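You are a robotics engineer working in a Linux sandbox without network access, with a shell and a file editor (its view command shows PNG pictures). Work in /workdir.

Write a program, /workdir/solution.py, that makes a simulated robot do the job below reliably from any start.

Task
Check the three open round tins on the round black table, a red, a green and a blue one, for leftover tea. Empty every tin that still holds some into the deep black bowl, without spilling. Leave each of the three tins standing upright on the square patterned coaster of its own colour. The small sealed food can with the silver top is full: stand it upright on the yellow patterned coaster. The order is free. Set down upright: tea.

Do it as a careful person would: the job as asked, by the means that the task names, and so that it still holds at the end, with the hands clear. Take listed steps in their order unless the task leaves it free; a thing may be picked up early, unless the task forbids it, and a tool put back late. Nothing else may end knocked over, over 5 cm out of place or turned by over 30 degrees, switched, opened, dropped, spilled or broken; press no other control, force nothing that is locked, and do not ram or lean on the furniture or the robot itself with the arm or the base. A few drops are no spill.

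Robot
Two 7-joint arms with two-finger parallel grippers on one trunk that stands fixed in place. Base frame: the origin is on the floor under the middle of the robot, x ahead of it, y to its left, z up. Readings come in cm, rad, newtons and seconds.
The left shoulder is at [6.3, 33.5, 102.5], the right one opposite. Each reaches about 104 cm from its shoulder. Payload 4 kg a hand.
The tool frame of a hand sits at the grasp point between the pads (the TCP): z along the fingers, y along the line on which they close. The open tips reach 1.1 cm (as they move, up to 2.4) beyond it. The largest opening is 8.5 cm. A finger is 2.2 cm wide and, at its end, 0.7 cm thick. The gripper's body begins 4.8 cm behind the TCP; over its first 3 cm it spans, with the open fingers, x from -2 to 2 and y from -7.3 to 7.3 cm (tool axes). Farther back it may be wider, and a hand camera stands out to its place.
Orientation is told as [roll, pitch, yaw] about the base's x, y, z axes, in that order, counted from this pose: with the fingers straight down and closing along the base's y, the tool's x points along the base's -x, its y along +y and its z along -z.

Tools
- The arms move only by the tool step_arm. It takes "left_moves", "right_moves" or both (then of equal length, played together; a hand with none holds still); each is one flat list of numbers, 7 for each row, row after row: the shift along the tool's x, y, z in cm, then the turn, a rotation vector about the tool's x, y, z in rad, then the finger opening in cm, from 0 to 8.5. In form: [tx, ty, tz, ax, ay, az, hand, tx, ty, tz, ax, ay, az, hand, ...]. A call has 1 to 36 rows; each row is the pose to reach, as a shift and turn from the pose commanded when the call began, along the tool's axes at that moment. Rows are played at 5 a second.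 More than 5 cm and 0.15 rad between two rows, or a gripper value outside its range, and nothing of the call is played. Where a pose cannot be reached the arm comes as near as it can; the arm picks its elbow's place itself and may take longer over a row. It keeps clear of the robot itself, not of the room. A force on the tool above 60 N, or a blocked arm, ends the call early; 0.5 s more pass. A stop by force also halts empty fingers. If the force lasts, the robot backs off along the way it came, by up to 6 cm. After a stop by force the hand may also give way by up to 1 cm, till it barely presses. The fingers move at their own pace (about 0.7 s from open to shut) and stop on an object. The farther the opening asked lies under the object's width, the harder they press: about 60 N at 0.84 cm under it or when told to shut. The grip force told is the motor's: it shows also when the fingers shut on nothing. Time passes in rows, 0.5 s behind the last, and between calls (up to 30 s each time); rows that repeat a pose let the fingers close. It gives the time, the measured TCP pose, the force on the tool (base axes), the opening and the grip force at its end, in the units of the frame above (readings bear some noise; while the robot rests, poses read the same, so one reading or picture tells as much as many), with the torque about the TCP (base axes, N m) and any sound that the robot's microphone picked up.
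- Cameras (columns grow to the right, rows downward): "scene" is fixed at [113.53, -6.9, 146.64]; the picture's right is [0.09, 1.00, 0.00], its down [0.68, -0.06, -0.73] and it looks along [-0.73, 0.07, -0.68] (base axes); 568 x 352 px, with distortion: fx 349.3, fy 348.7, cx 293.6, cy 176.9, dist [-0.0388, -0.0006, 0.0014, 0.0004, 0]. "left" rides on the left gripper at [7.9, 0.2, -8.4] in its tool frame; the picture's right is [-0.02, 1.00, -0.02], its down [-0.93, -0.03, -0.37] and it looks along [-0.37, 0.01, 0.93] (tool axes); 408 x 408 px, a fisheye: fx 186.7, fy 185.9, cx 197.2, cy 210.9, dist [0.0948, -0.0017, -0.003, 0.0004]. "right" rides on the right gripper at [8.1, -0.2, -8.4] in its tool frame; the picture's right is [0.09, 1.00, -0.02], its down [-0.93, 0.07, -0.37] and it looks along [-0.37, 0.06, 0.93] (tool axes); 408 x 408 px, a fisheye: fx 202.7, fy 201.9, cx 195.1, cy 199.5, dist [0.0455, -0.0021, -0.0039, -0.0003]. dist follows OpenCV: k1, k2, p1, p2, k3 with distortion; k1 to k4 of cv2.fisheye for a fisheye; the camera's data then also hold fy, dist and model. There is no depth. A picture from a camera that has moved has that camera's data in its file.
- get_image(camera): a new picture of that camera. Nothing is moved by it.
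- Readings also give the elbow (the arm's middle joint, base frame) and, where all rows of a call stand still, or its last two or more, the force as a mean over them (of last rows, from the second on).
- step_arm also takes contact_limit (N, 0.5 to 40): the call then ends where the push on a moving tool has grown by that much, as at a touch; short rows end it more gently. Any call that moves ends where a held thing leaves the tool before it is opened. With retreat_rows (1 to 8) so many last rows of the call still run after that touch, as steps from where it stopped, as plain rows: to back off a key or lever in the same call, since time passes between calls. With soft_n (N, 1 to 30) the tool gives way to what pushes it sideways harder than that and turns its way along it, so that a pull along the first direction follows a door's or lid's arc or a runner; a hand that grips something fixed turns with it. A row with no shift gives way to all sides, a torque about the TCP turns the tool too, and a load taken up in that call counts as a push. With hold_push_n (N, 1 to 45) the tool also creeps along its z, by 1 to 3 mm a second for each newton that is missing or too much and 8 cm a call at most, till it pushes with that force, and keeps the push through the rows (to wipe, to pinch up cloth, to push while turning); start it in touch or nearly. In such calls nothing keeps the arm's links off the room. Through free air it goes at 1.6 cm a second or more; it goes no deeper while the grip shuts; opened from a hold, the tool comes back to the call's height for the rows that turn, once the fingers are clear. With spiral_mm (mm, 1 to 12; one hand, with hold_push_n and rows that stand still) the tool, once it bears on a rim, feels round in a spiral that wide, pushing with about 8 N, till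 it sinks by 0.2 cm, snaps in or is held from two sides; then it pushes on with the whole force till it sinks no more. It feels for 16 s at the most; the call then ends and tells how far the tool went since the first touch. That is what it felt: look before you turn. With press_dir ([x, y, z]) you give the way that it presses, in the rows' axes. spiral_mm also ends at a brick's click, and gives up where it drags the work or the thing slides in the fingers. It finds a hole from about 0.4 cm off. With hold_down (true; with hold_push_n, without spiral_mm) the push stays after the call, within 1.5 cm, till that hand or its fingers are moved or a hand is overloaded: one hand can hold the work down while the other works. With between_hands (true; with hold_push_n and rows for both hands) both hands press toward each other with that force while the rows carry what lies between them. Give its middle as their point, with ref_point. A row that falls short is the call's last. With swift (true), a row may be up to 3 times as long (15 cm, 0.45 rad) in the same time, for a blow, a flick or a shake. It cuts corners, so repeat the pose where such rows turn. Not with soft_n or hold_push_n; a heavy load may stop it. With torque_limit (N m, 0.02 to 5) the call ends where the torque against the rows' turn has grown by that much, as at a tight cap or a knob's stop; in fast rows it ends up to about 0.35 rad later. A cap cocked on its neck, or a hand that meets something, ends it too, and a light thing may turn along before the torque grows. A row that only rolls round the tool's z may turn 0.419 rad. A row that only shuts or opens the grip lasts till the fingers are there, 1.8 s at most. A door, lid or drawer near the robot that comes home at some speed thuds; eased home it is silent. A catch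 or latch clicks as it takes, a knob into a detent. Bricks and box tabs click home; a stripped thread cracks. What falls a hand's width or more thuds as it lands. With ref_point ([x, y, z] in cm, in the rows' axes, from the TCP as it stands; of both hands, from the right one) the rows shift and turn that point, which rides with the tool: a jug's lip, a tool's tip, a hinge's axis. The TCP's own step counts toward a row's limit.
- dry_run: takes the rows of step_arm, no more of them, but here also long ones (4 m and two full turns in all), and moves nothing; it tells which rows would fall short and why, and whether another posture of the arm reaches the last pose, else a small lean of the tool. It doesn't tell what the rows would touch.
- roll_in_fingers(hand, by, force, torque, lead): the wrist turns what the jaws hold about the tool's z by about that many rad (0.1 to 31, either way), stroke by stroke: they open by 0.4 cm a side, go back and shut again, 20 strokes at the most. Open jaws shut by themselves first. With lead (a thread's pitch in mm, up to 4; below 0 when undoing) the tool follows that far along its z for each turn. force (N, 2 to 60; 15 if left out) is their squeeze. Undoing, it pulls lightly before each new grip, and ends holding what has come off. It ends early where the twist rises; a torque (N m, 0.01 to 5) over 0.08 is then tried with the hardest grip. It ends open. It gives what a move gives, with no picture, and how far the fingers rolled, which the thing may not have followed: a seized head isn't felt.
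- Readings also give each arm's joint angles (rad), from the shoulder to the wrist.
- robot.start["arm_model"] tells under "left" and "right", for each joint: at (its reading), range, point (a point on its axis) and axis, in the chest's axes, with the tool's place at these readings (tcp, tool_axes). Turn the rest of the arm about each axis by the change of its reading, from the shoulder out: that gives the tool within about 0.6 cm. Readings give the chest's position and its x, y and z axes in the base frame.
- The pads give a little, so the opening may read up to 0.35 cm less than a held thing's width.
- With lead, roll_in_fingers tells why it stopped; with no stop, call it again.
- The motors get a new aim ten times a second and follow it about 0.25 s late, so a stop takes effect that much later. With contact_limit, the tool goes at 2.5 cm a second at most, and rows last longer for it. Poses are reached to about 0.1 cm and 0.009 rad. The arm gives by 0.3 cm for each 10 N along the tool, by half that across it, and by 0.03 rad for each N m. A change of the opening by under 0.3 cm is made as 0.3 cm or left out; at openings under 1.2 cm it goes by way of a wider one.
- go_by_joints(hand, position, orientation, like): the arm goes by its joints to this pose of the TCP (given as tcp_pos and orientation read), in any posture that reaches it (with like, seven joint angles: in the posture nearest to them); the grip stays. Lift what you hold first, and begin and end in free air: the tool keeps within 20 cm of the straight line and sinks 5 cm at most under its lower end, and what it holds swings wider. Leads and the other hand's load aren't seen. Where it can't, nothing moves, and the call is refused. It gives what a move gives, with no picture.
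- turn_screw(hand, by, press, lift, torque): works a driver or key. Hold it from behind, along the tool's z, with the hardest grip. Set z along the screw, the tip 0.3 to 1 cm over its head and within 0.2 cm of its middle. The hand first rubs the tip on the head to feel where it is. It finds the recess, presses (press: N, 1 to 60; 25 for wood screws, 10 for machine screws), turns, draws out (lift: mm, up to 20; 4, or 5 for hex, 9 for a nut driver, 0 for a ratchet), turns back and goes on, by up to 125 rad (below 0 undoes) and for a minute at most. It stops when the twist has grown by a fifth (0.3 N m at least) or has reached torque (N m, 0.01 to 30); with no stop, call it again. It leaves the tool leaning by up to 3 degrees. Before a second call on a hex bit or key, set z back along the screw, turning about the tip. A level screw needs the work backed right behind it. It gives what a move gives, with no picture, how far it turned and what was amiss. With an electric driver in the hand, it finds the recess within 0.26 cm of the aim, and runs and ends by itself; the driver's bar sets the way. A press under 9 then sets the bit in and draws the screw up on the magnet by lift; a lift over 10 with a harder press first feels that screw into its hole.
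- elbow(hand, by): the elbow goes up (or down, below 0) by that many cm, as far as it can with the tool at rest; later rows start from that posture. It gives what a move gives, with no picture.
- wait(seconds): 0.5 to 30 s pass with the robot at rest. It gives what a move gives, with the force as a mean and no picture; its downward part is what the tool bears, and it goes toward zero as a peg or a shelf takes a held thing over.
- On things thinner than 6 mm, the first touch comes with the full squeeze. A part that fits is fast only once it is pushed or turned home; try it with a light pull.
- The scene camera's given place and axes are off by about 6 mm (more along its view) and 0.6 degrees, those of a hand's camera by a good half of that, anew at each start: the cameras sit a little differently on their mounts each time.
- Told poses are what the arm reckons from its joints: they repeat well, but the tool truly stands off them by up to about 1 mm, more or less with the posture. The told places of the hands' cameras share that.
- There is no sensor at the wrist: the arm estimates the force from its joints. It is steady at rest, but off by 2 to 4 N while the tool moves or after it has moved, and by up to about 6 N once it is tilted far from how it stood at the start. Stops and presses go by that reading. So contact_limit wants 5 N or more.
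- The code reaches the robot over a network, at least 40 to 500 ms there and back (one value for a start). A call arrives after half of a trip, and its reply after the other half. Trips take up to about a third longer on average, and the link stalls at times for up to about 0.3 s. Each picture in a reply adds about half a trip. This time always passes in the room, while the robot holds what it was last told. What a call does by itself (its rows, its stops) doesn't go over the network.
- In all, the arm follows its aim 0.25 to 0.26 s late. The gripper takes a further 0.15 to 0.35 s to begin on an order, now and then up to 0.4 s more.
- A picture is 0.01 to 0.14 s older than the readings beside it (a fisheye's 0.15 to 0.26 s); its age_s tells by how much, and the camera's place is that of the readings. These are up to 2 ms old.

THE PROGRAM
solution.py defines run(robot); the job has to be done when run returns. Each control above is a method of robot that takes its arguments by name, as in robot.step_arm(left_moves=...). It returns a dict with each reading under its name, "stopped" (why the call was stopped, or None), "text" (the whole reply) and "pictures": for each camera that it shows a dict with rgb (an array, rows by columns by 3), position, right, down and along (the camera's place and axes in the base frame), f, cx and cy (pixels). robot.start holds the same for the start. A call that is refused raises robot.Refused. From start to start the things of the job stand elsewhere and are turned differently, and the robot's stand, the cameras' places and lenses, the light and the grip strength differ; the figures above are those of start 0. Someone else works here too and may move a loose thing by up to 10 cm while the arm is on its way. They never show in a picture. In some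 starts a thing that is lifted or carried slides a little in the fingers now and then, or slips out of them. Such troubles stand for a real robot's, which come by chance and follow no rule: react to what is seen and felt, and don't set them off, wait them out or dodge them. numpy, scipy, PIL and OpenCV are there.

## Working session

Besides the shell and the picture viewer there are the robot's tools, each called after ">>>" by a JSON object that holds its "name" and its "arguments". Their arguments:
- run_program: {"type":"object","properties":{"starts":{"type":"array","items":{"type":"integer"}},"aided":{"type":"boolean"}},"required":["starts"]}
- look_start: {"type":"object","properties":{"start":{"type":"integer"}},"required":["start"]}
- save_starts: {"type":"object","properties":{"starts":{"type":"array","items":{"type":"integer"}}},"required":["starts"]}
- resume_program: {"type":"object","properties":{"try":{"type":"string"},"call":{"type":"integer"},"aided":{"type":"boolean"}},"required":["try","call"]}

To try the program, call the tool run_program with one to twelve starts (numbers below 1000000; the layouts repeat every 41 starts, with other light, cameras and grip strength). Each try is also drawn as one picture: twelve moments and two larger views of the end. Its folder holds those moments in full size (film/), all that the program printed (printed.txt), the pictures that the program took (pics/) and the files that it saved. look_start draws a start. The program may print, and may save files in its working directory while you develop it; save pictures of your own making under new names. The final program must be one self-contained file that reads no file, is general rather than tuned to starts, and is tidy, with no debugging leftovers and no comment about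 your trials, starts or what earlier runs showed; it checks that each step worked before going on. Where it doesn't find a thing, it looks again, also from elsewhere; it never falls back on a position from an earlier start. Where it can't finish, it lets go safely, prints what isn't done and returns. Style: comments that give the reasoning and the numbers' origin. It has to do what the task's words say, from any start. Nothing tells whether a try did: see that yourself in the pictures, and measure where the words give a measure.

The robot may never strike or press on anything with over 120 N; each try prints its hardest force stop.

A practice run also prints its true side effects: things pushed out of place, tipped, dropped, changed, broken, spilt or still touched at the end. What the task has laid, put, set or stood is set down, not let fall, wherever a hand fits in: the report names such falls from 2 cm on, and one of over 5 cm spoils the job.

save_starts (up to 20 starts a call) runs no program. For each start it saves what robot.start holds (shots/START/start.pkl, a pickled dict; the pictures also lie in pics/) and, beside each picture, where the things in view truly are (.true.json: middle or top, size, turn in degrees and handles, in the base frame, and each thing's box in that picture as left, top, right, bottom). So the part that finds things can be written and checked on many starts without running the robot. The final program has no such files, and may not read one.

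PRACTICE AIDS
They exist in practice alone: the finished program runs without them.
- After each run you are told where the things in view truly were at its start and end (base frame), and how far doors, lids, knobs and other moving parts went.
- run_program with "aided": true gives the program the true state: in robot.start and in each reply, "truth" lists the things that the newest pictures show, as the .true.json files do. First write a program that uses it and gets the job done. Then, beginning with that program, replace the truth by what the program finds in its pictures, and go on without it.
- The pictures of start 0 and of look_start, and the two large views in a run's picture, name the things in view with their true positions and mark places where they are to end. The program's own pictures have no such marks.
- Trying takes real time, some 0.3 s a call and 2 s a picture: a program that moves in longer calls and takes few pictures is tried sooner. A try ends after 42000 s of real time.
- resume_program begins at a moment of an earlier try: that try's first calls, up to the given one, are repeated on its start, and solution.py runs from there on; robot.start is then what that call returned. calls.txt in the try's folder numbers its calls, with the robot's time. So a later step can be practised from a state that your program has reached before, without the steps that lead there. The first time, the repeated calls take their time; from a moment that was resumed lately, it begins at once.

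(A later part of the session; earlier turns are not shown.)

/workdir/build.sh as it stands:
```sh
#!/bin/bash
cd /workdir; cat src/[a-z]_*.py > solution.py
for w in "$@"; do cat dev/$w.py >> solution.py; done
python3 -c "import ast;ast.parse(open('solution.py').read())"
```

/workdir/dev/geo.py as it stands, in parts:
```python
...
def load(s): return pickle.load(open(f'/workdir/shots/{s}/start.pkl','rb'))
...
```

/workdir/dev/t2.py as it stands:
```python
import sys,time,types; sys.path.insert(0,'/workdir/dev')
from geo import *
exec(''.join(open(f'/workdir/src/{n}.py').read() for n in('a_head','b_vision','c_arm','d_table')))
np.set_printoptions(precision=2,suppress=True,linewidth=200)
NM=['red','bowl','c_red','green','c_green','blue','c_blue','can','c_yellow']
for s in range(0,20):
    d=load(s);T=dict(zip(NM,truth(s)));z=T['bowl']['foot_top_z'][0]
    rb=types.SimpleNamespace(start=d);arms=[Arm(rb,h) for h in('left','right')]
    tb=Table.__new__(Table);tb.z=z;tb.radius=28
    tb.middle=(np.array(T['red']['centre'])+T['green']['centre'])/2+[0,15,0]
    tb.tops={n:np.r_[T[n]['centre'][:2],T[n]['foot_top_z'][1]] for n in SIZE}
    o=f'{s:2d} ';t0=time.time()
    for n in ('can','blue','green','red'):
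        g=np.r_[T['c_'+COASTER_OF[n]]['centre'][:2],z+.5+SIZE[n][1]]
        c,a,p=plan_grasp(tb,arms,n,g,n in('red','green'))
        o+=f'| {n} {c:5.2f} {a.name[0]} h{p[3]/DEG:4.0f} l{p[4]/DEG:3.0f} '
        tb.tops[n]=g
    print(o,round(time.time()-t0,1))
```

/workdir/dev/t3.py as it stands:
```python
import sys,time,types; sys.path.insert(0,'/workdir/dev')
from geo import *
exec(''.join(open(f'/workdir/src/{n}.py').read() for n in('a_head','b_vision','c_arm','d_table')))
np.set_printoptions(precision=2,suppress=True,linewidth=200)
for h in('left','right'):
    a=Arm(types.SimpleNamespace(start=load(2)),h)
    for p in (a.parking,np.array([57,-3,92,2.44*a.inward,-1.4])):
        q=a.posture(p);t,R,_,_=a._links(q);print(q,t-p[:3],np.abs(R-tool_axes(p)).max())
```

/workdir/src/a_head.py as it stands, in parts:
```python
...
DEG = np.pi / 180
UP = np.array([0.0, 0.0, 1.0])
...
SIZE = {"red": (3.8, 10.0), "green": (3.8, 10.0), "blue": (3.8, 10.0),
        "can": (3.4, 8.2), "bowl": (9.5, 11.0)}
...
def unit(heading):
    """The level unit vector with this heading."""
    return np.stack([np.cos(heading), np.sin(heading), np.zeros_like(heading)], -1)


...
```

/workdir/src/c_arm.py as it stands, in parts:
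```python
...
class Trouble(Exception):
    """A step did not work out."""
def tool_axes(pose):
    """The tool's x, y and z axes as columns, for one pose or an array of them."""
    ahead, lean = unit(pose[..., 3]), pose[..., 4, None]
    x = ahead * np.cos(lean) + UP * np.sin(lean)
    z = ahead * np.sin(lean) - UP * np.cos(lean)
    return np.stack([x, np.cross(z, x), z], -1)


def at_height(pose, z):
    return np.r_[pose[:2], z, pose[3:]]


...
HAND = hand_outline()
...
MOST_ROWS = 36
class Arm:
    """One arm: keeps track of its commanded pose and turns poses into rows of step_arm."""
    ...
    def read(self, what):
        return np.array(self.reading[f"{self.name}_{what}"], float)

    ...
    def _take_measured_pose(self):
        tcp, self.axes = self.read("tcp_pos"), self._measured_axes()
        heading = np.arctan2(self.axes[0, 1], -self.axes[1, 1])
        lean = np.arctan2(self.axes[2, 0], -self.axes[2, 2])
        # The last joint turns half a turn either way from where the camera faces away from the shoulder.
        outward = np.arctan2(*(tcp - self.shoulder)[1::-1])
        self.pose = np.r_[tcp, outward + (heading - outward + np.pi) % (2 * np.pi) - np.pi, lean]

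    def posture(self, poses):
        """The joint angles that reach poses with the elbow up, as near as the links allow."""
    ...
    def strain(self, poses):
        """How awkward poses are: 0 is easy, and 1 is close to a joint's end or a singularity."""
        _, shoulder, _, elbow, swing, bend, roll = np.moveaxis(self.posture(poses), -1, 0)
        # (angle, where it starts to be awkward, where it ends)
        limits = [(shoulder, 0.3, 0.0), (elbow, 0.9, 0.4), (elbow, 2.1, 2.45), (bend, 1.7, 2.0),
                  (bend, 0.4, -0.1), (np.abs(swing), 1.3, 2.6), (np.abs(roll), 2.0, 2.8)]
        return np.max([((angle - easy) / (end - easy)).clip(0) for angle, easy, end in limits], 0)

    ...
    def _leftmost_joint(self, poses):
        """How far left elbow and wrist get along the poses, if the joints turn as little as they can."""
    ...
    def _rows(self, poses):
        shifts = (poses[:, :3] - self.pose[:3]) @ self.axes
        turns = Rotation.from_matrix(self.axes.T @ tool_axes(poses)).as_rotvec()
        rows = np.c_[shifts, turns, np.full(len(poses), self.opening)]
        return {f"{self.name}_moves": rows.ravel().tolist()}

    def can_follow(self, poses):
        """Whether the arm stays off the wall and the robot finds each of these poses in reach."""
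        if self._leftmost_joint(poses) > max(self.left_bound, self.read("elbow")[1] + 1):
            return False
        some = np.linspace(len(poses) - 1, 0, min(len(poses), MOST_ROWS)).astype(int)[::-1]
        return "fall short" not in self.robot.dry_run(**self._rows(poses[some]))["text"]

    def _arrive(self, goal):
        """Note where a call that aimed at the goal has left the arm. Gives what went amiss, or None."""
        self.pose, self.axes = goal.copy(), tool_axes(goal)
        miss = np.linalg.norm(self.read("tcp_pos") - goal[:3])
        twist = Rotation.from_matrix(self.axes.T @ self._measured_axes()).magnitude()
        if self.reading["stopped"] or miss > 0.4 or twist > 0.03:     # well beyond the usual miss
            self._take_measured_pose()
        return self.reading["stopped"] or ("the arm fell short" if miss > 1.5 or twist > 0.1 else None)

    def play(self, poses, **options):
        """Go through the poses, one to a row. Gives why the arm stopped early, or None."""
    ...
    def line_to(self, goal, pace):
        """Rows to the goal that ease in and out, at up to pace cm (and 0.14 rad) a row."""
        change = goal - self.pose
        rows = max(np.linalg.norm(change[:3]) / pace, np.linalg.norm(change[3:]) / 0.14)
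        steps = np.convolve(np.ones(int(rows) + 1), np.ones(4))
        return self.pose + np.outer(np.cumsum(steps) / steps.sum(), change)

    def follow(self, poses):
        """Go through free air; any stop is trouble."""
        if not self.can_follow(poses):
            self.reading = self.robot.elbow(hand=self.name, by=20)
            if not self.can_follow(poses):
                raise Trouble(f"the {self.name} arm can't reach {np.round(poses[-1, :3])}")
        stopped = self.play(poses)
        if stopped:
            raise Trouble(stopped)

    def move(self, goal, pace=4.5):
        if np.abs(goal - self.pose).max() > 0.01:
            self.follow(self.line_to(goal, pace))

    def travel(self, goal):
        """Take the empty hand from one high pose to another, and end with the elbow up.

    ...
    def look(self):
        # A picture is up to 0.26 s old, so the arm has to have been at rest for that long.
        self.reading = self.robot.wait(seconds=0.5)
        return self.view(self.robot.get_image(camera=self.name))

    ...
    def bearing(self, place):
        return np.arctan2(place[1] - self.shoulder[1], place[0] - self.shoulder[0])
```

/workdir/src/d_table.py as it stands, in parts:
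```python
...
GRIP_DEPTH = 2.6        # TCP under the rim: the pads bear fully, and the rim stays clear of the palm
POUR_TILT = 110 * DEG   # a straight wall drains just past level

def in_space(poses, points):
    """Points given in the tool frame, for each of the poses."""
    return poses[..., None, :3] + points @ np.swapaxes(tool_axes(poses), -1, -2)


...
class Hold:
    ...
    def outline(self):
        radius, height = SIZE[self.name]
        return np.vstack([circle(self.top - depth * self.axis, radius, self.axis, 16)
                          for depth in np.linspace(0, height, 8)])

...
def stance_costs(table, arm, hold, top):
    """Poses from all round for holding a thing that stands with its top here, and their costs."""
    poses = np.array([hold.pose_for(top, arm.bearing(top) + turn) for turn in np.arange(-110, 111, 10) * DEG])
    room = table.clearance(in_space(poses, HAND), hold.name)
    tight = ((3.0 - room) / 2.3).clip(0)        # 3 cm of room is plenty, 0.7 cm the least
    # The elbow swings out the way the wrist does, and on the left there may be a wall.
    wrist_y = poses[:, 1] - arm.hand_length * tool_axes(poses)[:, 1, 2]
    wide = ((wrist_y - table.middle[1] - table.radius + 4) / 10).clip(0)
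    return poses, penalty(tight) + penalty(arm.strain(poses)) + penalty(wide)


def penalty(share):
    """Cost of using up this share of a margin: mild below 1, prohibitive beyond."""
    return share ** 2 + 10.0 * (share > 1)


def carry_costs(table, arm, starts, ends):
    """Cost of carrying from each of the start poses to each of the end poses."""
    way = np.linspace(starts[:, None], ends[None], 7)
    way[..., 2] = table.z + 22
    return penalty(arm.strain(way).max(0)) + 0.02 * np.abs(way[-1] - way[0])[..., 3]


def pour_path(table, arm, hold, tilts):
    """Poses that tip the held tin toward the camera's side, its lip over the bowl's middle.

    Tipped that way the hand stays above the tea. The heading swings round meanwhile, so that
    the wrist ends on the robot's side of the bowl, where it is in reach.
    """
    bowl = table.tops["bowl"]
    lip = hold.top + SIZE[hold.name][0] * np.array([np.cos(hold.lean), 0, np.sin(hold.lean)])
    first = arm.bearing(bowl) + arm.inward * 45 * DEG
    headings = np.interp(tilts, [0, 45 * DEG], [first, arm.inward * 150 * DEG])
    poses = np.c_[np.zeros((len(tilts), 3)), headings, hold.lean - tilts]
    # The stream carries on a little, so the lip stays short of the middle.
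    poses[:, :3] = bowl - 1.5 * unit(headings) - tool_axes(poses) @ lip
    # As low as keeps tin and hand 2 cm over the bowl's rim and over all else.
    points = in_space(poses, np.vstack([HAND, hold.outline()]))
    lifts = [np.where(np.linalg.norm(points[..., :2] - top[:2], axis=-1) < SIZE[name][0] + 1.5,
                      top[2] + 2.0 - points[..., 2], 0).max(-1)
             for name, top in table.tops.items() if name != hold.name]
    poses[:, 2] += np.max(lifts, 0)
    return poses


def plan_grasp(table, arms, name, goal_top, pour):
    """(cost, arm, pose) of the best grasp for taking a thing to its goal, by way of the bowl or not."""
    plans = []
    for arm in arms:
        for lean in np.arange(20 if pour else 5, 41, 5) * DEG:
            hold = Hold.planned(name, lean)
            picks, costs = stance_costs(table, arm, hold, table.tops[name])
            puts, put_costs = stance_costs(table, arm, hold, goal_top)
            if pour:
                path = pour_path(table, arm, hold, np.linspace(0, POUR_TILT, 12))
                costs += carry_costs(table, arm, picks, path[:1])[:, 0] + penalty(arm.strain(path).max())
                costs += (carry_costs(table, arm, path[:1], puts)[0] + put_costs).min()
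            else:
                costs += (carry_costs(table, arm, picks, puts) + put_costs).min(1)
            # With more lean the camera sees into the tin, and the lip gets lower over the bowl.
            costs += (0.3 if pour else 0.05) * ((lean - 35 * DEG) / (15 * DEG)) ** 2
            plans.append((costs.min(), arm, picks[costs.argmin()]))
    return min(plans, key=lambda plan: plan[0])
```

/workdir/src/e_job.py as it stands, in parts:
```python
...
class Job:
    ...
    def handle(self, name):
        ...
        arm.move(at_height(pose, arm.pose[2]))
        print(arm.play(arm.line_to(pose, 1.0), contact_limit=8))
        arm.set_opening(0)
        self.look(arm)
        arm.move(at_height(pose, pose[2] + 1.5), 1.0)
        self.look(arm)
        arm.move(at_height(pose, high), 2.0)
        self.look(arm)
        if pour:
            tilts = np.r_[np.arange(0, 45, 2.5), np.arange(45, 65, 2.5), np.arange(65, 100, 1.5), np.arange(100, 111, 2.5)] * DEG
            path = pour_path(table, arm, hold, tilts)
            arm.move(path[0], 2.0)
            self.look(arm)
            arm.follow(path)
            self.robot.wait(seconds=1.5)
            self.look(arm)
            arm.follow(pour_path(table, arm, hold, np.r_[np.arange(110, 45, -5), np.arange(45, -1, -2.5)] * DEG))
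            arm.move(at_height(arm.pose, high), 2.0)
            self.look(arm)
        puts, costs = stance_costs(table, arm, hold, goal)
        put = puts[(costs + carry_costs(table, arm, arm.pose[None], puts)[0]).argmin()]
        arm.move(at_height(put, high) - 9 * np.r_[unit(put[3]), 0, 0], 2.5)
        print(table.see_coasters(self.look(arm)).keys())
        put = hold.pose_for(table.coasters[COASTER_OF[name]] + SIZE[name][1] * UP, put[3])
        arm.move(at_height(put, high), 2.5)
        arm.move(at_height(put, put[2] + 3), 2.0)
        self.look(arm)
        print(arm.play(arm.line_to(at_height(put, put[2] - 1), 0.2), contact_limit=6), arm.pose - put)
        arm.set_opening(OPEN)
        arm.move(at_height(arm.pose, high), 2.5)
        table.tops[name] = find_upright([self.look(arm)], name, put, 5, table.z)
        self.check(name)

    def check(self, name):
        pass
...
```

```bash
cd /workdir; cat > dev/jl.py <<'E'
import pickle,sys
L=pickle.load(open(sys.argv[1]+'/log.pkl','rb'));a,b=int(sys.argv[2]),int(sys.argv[3])
last={}
for i,(n,k,o) in enumerate(L['calls']):
    for h in ('left','right'):
        if h+'_tcp_pos' in o:
            q=o[h+'_joint angles']
            if a<=i+1<=b and max(abs(x-y) for x,y in zip(q,last.get(h,[9]*7)))>.01: print(i+1,n[:4],h[0],o['time_s'],o[h+'_tcp_pos'],[round(x,2) for x in q],[round(x) for x in o[h+'_elbow']],o[h+'_force'],o[h+'_opening'])
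            last[h]=q
E
python3 dev/jl.py runs/004_start2 28 140; cat >> dev/t3.py <<'E'
L=pickle.load(open('runs/004_start2/log.pkl','rb'))
a=Arm(types.SimpleNamespace(start=load(2)),'left');a.reading=L['calls'][128][2];a._take_measured_pose()
P=a.line_to(np.r_[61,10,93,-72*DEG,35*DEG],2);print(a._leftmost_joint(P),a.posture(P[::2]),a.strain(P[::2]))
E
python3 dev/t3.py | tail -n +5
```

```text
30 go_b r 77.1 [53.21, 8.95, 102.99] [0.86, 0.84, 0.04, 0.65, 0.23, 1.65, -1.54] [27, -9, 130] [-0.9, -0.8, 2.5] 8.51
33 go_b r 88.6 [68.24, -29.53, 140.48] [0.04, 0.22, -0.01, 0.85, -0.02, 1.1, 0.02] [15, -33, 144] [-0.1, -2.0, -0.7] 8.51
34 go_b l 93.5 [43.03, 10.98, 94.86] [0.28, 0.29, -0.04, 1.92, -0.42, 0.81, 1.38] [18, 30, 143] [0.9, 0.9, 0.3] 8.51
38 step l 97.6 [42.9, 11.0, 87.85] [0.24, 0.42, -0.1, 2.03, -0.5, 0.59, 1.5] [23, 29, 141] [0.8, 0.2, 1.4] 8.51
43 step l 106.3 [42.89, 10.97, 78.44] [0.15, 0.65, -0.23, 2.1, -0.63, 0.29, 1.7] [31, 30, 136] [-0.3, 0.6, 1.1] 8.51
48 step l 112.5 [42.86, 10.96, 79.94] [0.16, 0.61, -0.2, 2.1, -0.61, 0.34, 1.67] [30, 30, 137] [1.4, 1.0, -3.6] 6.8
52 step l 117.9 [42.93, 11.01, 94.94] [0.29, 0.29, -0.03, 1.93, -0.42, 0.81, 1.38] [18, 30, 143] [1.4, 0.2, -3.9] 6.8
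56 step l 124.2 [69.66, 28.02, 94.8] [-0.05, 0.8, 0.09, 1.02, -0.43, 1.27, 1.48] [36, 35, 132] [-0.2, 0.4, -3.1] 6.8
60 step l 129.0 [72.48, 19.52, 94.82] [0.08, 0.88, 0.09, 0.87, -0.41, 1.3, 1.32] [38, 31, 129] [0.4, 1.7, -2.9] 6.8
62 step l 132.2 [72.5, 19.48, 81.96] [0.08, 1.0, 0.07, 1.04, -0.46, 1.02, 1.44] [41, 31, 125] [1.2, 0.5, -3.1] 6.8
65 step l 139.2 [72.49, 19.5, 78.96] [0.08, 1.03, 0.06, 1.07, -0.46, 0.96, 1.46] [42, 31, 124] [1.9, 0.0, -1.3] 6.8
68 step l 144.0 [72.44, 19.51, 94.92] [0.08, 0.87, 0.07, 0.87, -0.4, 1.29, 1.31] [38, 31, 129] [0.5, 1.0, -1.8] 8.51
71 go_b l 150.8 [67.99, 29.52, 140.48] [0.08, 0.21, 0.06, 0.87, -0.05, 1.1, 0.04] [15, 33, 144] [1.5, -1.2, -3.4] 8.51
72 go_b r 154.1 [54.61, 22.46, 94.87] [0.97, 0.86, 0.03, 0.93, 0.27, 1.0, -0.72] [25, -7, 130] [-0.6, -0.7, 1.7] 8.51
76 step r 158.3 [54.63, 22.51, 87.84] [0.98, 0.93, 0.05, 1.03, 0.29, 0.84, -0.77] [25, -5, 128] [0.1, -0.7, 1.7] 8.51
81 step r 166.2 [54.6, 22.43, 80.27] [0.99, 1.02, 0.08, 1.1, 0.3, 0.69, -0.83] [26, -3, 125] [-1.3, -1.0, 2.8] 8.51
86 step r 172.4 [54.56, 22.44, 81.77] [0.99, 0.99, 0.07, 1.09, 0.29, 0.71, -0.81] [26, -4, 125] [0.4, -1.0, 0.5] 7.4
90 step r 177.3 [54.53, 22.43, 94.91] [0.96, 0.86, 0.01, 0.93, 0.29, 1.0, -0.74] [25, -7, 130] [0.1, -1.0, -1.1] 7.4
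94 step r 183.8 [33.11, -2.03, 94.92] [1.32, 0.24, 0.21, 2.04, 0.52, 0.73, -1.45] [9, -23, 143] [-0.2, -1.0, 0.4] 7.4
95 wait r 185.2 [33.12, -2.02, 94.85] [1.32, 0.24, 0.22, 2.05, 0.52, 0.72, -1.46] [9, -24, 143] [0.2, -0.2, -1.7] 7.4
98 step r 188.4 [42.16, -1.83, 94.81] [1.1, 0.33, 0.22, 1.91, 0.43, 0.67, -1.19] [13, -21, 142] [-1.8, -1.1, -0.2] 7.4
100 step r 191.3 [42.19, -1.84, 83.71] [1.17, 0.56, 0.33, 2.05, 0.53, 0.32, -1.37] [15, -13, 138] [0.3, -0.1, -1.0] 7.4
103 step r 198.1 [42.16, -1.78, 80.79] [1.2, 0.64, 0.38, 2.06, 0.54, 0.23, -1.41] [16, -10, 136] [-0.1, -0.8, 1.5] 7.4
106 step r 203.1 [42.21, -1.87, 94.91] [1.1, 0.33, 0.23, 1.91, 0.43, 0.67, -1.18] [13, -21, 142] [0.1, -0.6, 0.8] 8.51
109 go_b r 209.6 [68.28, -29.54, 140.47] [0.05, 0.22, 0.01, 0.86, -0.03, 1.1, 0.02] [15, -33, 144] [0.2, -2.5, -0.2] 8.51
110 go_b l 214.2 [52.7, -12.62, 94.85] [0.97, 0.61, 0.04, 1.53, 0.65, 0.61, -1.16] [20, 13, 137] [1.5, 0.0, -1.4] 8.51
114 step l 218.2 [52.69, -12.58, 87.81] [1.03, 0.71, 0.14, 1.61, 0.72, 0.44, -1.29] [21, 10, 134] [1.5, 0.4, 0.4] 8.51
119 step l 226.2 [52.63, -12.54, 80.22] [1.12, 0.85, 0.28, 1.66, 0.81, 0.26, -1.47] [20, 5, 130] [0.6, -0.6, 0.4] 8.51
124 step l 232.3 [52.71, -12.55, 81.73] [1.09, 0.82, 0.24, 1.65, 0.79, 0.29, -1.43] [21, 6, 131] [0.7, -0.4, -3.4] 7.49
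128 step l 237.4 [52.69, -12.5, 94.8] [0.96, 0.61, 0.04, 1.53, 0.65, 0.61, -1.15] [20, 14, 137] [0.4, -0.8, -3.2] 7.49
49.58541724802329 [[ 0.94  0.61  0.    1.54  0.67  0.6  -1.15]
 [ 0.87  0.57  0.    1.62  0.63  0.49 -0.99]
 [ 0.75  0.52  0.    1.71  0.4   0.33 -0.56]
 [ 0.61  0.5   0.    1.76 -0.16  0.27  0.21]
 [ 0.47  0.5   0.    1.77 -0.64  0.36  0.91]
 [ 0.33  0.53  0.    1.73 -0.8   0.51  1.29]
 [ 0.21  0.57  0.    1.66 -0.81  0.69  1.52]
 [ 0.15  0.61  0.    1.59 -0.79  0.8   1.62]] [0.   0.   0.14 0.26 0.09 0.   0.   0.  ]
```

```bash
cd /workdir; python3 - <<'E'
s=open('src/c_arm.py').read()
a=s.index('    def can_follow(');b=s.index('    def _arrive(')
s=s[:a]+'''    def _off_the_wall(self, poses):
        return self._leftmost_joint(poses) < max(self.left_bound, self._leftmost_joint(poses[:1]) + 0.1)

    def _in_reach(self, poses):
        some = np.linspace(len(poses) - 1, 0, min(len(poses), MOST_ROWS)).astype(int)[::-1]
        return "fall short" not in self.robot.dry_run(**self._rows(poses[some]))["text"]

'''+s[b:]
a=s.index('    def follow(');b=s.index('    def move(')
s=s[:a]+'''    def follow(self, poses):
        """Go through free air; any stop is trouble."""
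        if not (self._off_the_wall(poses) and self._in_reach(poses)):
            # The elbow swings out as the hand turns: set it up, if need be on the way again.
            self.reading = self.robot.elbow(hand=self.name, by=20)
            if not self._off_the_wall(poses) and len(poses) > 3:
                for half in np.array_split(poses, 2):
                    self.follow(half)
                return
            if not (self._off_the_wall(poses) and self._in_reach(poses)):
                raise Trouble(f"the {self.name} arm can't reach {np.round(poses[-1, :3])}")
        stopped = self.play(poses)
        if stopped:
            raise Trouble(stopped)

'''+s[b:]
open('src/c_arm.py','w').write(s)
s=open('src/d_table.py').read()
a=s.index('def pour_path(');b=s.index('def plan_grasp(')
s=s[:a]+'''def tipping_poses(table, arm, hold, turn, tilts):
    """Poses that tip the held tin toward the camera's side, its lip 5 cm over the bowl's middle.

    Tipped that way the hand stays above the tea. The heading starts at turn from the arm's
    bearing and swings round, so that the wrist ends on the robot's side of the bowl, in reach.
    """
    bowl = table.tops["bowl"]
    lip = hold.top + SIZE[hold.name][0] * np.array([np.cos(hold.lean), 0, np.sin(hold.lean)])
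    headings = np.interp(tilts, [0, 70 * DEG], [arm.bearing(bowl) + turn, arm.inward * 150 * DEG])
    poses = np.c_[np.zeros((len(tilts), 3)), headings, hold.lean - tilts]
    # The stream carries on a little, so the lip stays short of the middle.
    poses[:, :3] = bowl - 1.5 * unit(headings) + 5 * UP - tool_axes(poses) @ lip
    return poses


def tipping_costs(table, arm, hold):
    """Cost of the pour for each of TURNS."""
    tilts = np.linspace(0, POUR_TILT, 12)
    paths = np.array([tipping_poses(table, arm, hold, turn, tilts) for turn in TURNS])
    return penalty(arm.strain(paths).max(-1)) + 0.02 * np.ptp(paths[..., 3], axis=-1)


def lowered(table, hold, poses):
    """The poses at the least heights that keep tin and hand 2 cm over the bowl's rim and all else."""
    points = in_space(poses, np.vstack([HAND, hold.outline()]))
    lifts = [np.where(np.linalg.norm(points[..., :2] - top[:2], axis=-1) < SIZE[name][0] + 1.5,
                      top[2] + 2.0 - points[..., 2], -np.inf).max(-1)
             for name, top in table.tops.items() if name != hold.name]
    return poses + np.outer(np.max(lifts, 0), [0, 0, 1, 0, 0])


'''+s[b:]
s=s.replace('np.arange(-110, 111, 10) * DEG]','TURNS]').replace('POUR_TILT = 110','TURNS = np.arange(-110, 111, 10) * DEG      # headings to try, from the bearing of the thing\nPOUR_TILT = 110')
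a=s.index('                path = pour_path(');b=s.index('            else:\n                costs += (carry')
s=s[:a]+'''                tipping = tipping_costs(table, arm, hold)
                costs += tipping + (tipping + put_costs).min()
'''+s[b:]
open('src/d_table.py','w').write(s)
s=open('src/e_job.py').read()
a=s.index('        if pour:');b=s.index('        arm.move(at_height(put, high) - 9')
s=s[:a]+'''        puts, costs = stance_costs(table, arm, hold, goal)
        if pour:
            tilts = np.r_[np.arange(0, 70, 2), np.arange(70, 100, 1.5), np.arange(100, 111, 2.5)] * DEG
            path = lowered(table, hold, tipping_poses(table, arm, hold, pose[3] - arm.bearing(pose), tilts))
            arm.move(path[0], 2.0)
            self.look(arm)
            arm.follow(path)
            self.robot.wait(seconds=1.5)
            self.look(arm)
            turn = TURNS[(costs + tipping_costs(table, arm, hold)).argmin()]
            arm.follow(lowered(table, hold, tipping_poses(table, arm, hold, turn, np.r_[np.arange(110, 70, -5), np.arange(70, -1, -2)] * DEG)))
            arm.move(at_height(arm.pose, high), 2.0)
            self.look(arm)
        put = puts[(costs + carry_costs(table, arm, arm.pose[None], puts)[0]).argmin()]
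'''+s[b:]
open('src/e_job.py','w').write(s)
E
python3 dev/t2.py | cut -c55-; ./build.sh wrap
```

```text
| green  0.14 l h  -1 l 35 | red  0.17 l h -93 l 30  0.6
| green  0.27 r h  77 l 30 | red  0.31 r h 103 l 25  0.6
| green  0.79 l h -85 l 30 | red  0.84 l h -48 l 20  0.5
| green  0.49 r h  99 l 20 | red  0.29 l h-101 l 30  0.6
| green  0.21 l h   5 l 30 | red  0.04 r h  91 l 35  0.5
| green  0.20 l h  38 l 35 | red  0.22 l h -54 l 30  0.5
| green  0.14 l h -19 l 30 | red  0.04 r h  77 l 35  0.5
| green  0.13 l h  -4 l 35 | red  0.21 r h  74 l 30  0.6
| green  0.13 l h   2 l 35 | red  0.04 r h  88 l 35  0.5
| green  0.63 l h -84 l 20 | red  0.62 r h  58 l 35  0.6
| green  0.15 l h  -1 l 30 | red  0.20 r h  69 l 25  0.5
| green  0.23 r h  65 l 30 | red  0.37 r h  42 l 35  0.5
| green  0.17 l h   9 l 30 | red  0.06 r h  74 l 35  0.5
| green  0.10 l h  -2 l 35 | red  0.32 l h -34 l 25  0.5
| green  0.50 l h -76 l 35 | red  0.15 l h -68 l 30  0.5
| green  0.40 l h -13 l 25 | red  0.25 r h  75 l 25  0.5
| green  0.31 l h  13 l 30 | red  0.05 r h  92 l 35  0.5
| green  0.52 l h -82 l 30 | red  0.33 l h  15 l 35  0.5
| green  1.08 l h -76 l 25 | red  0.54 r h  73 l 30  0.5
| green  0.20 l h  16 l 35 | red  0.21 r h  67 l 40  0.6
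```

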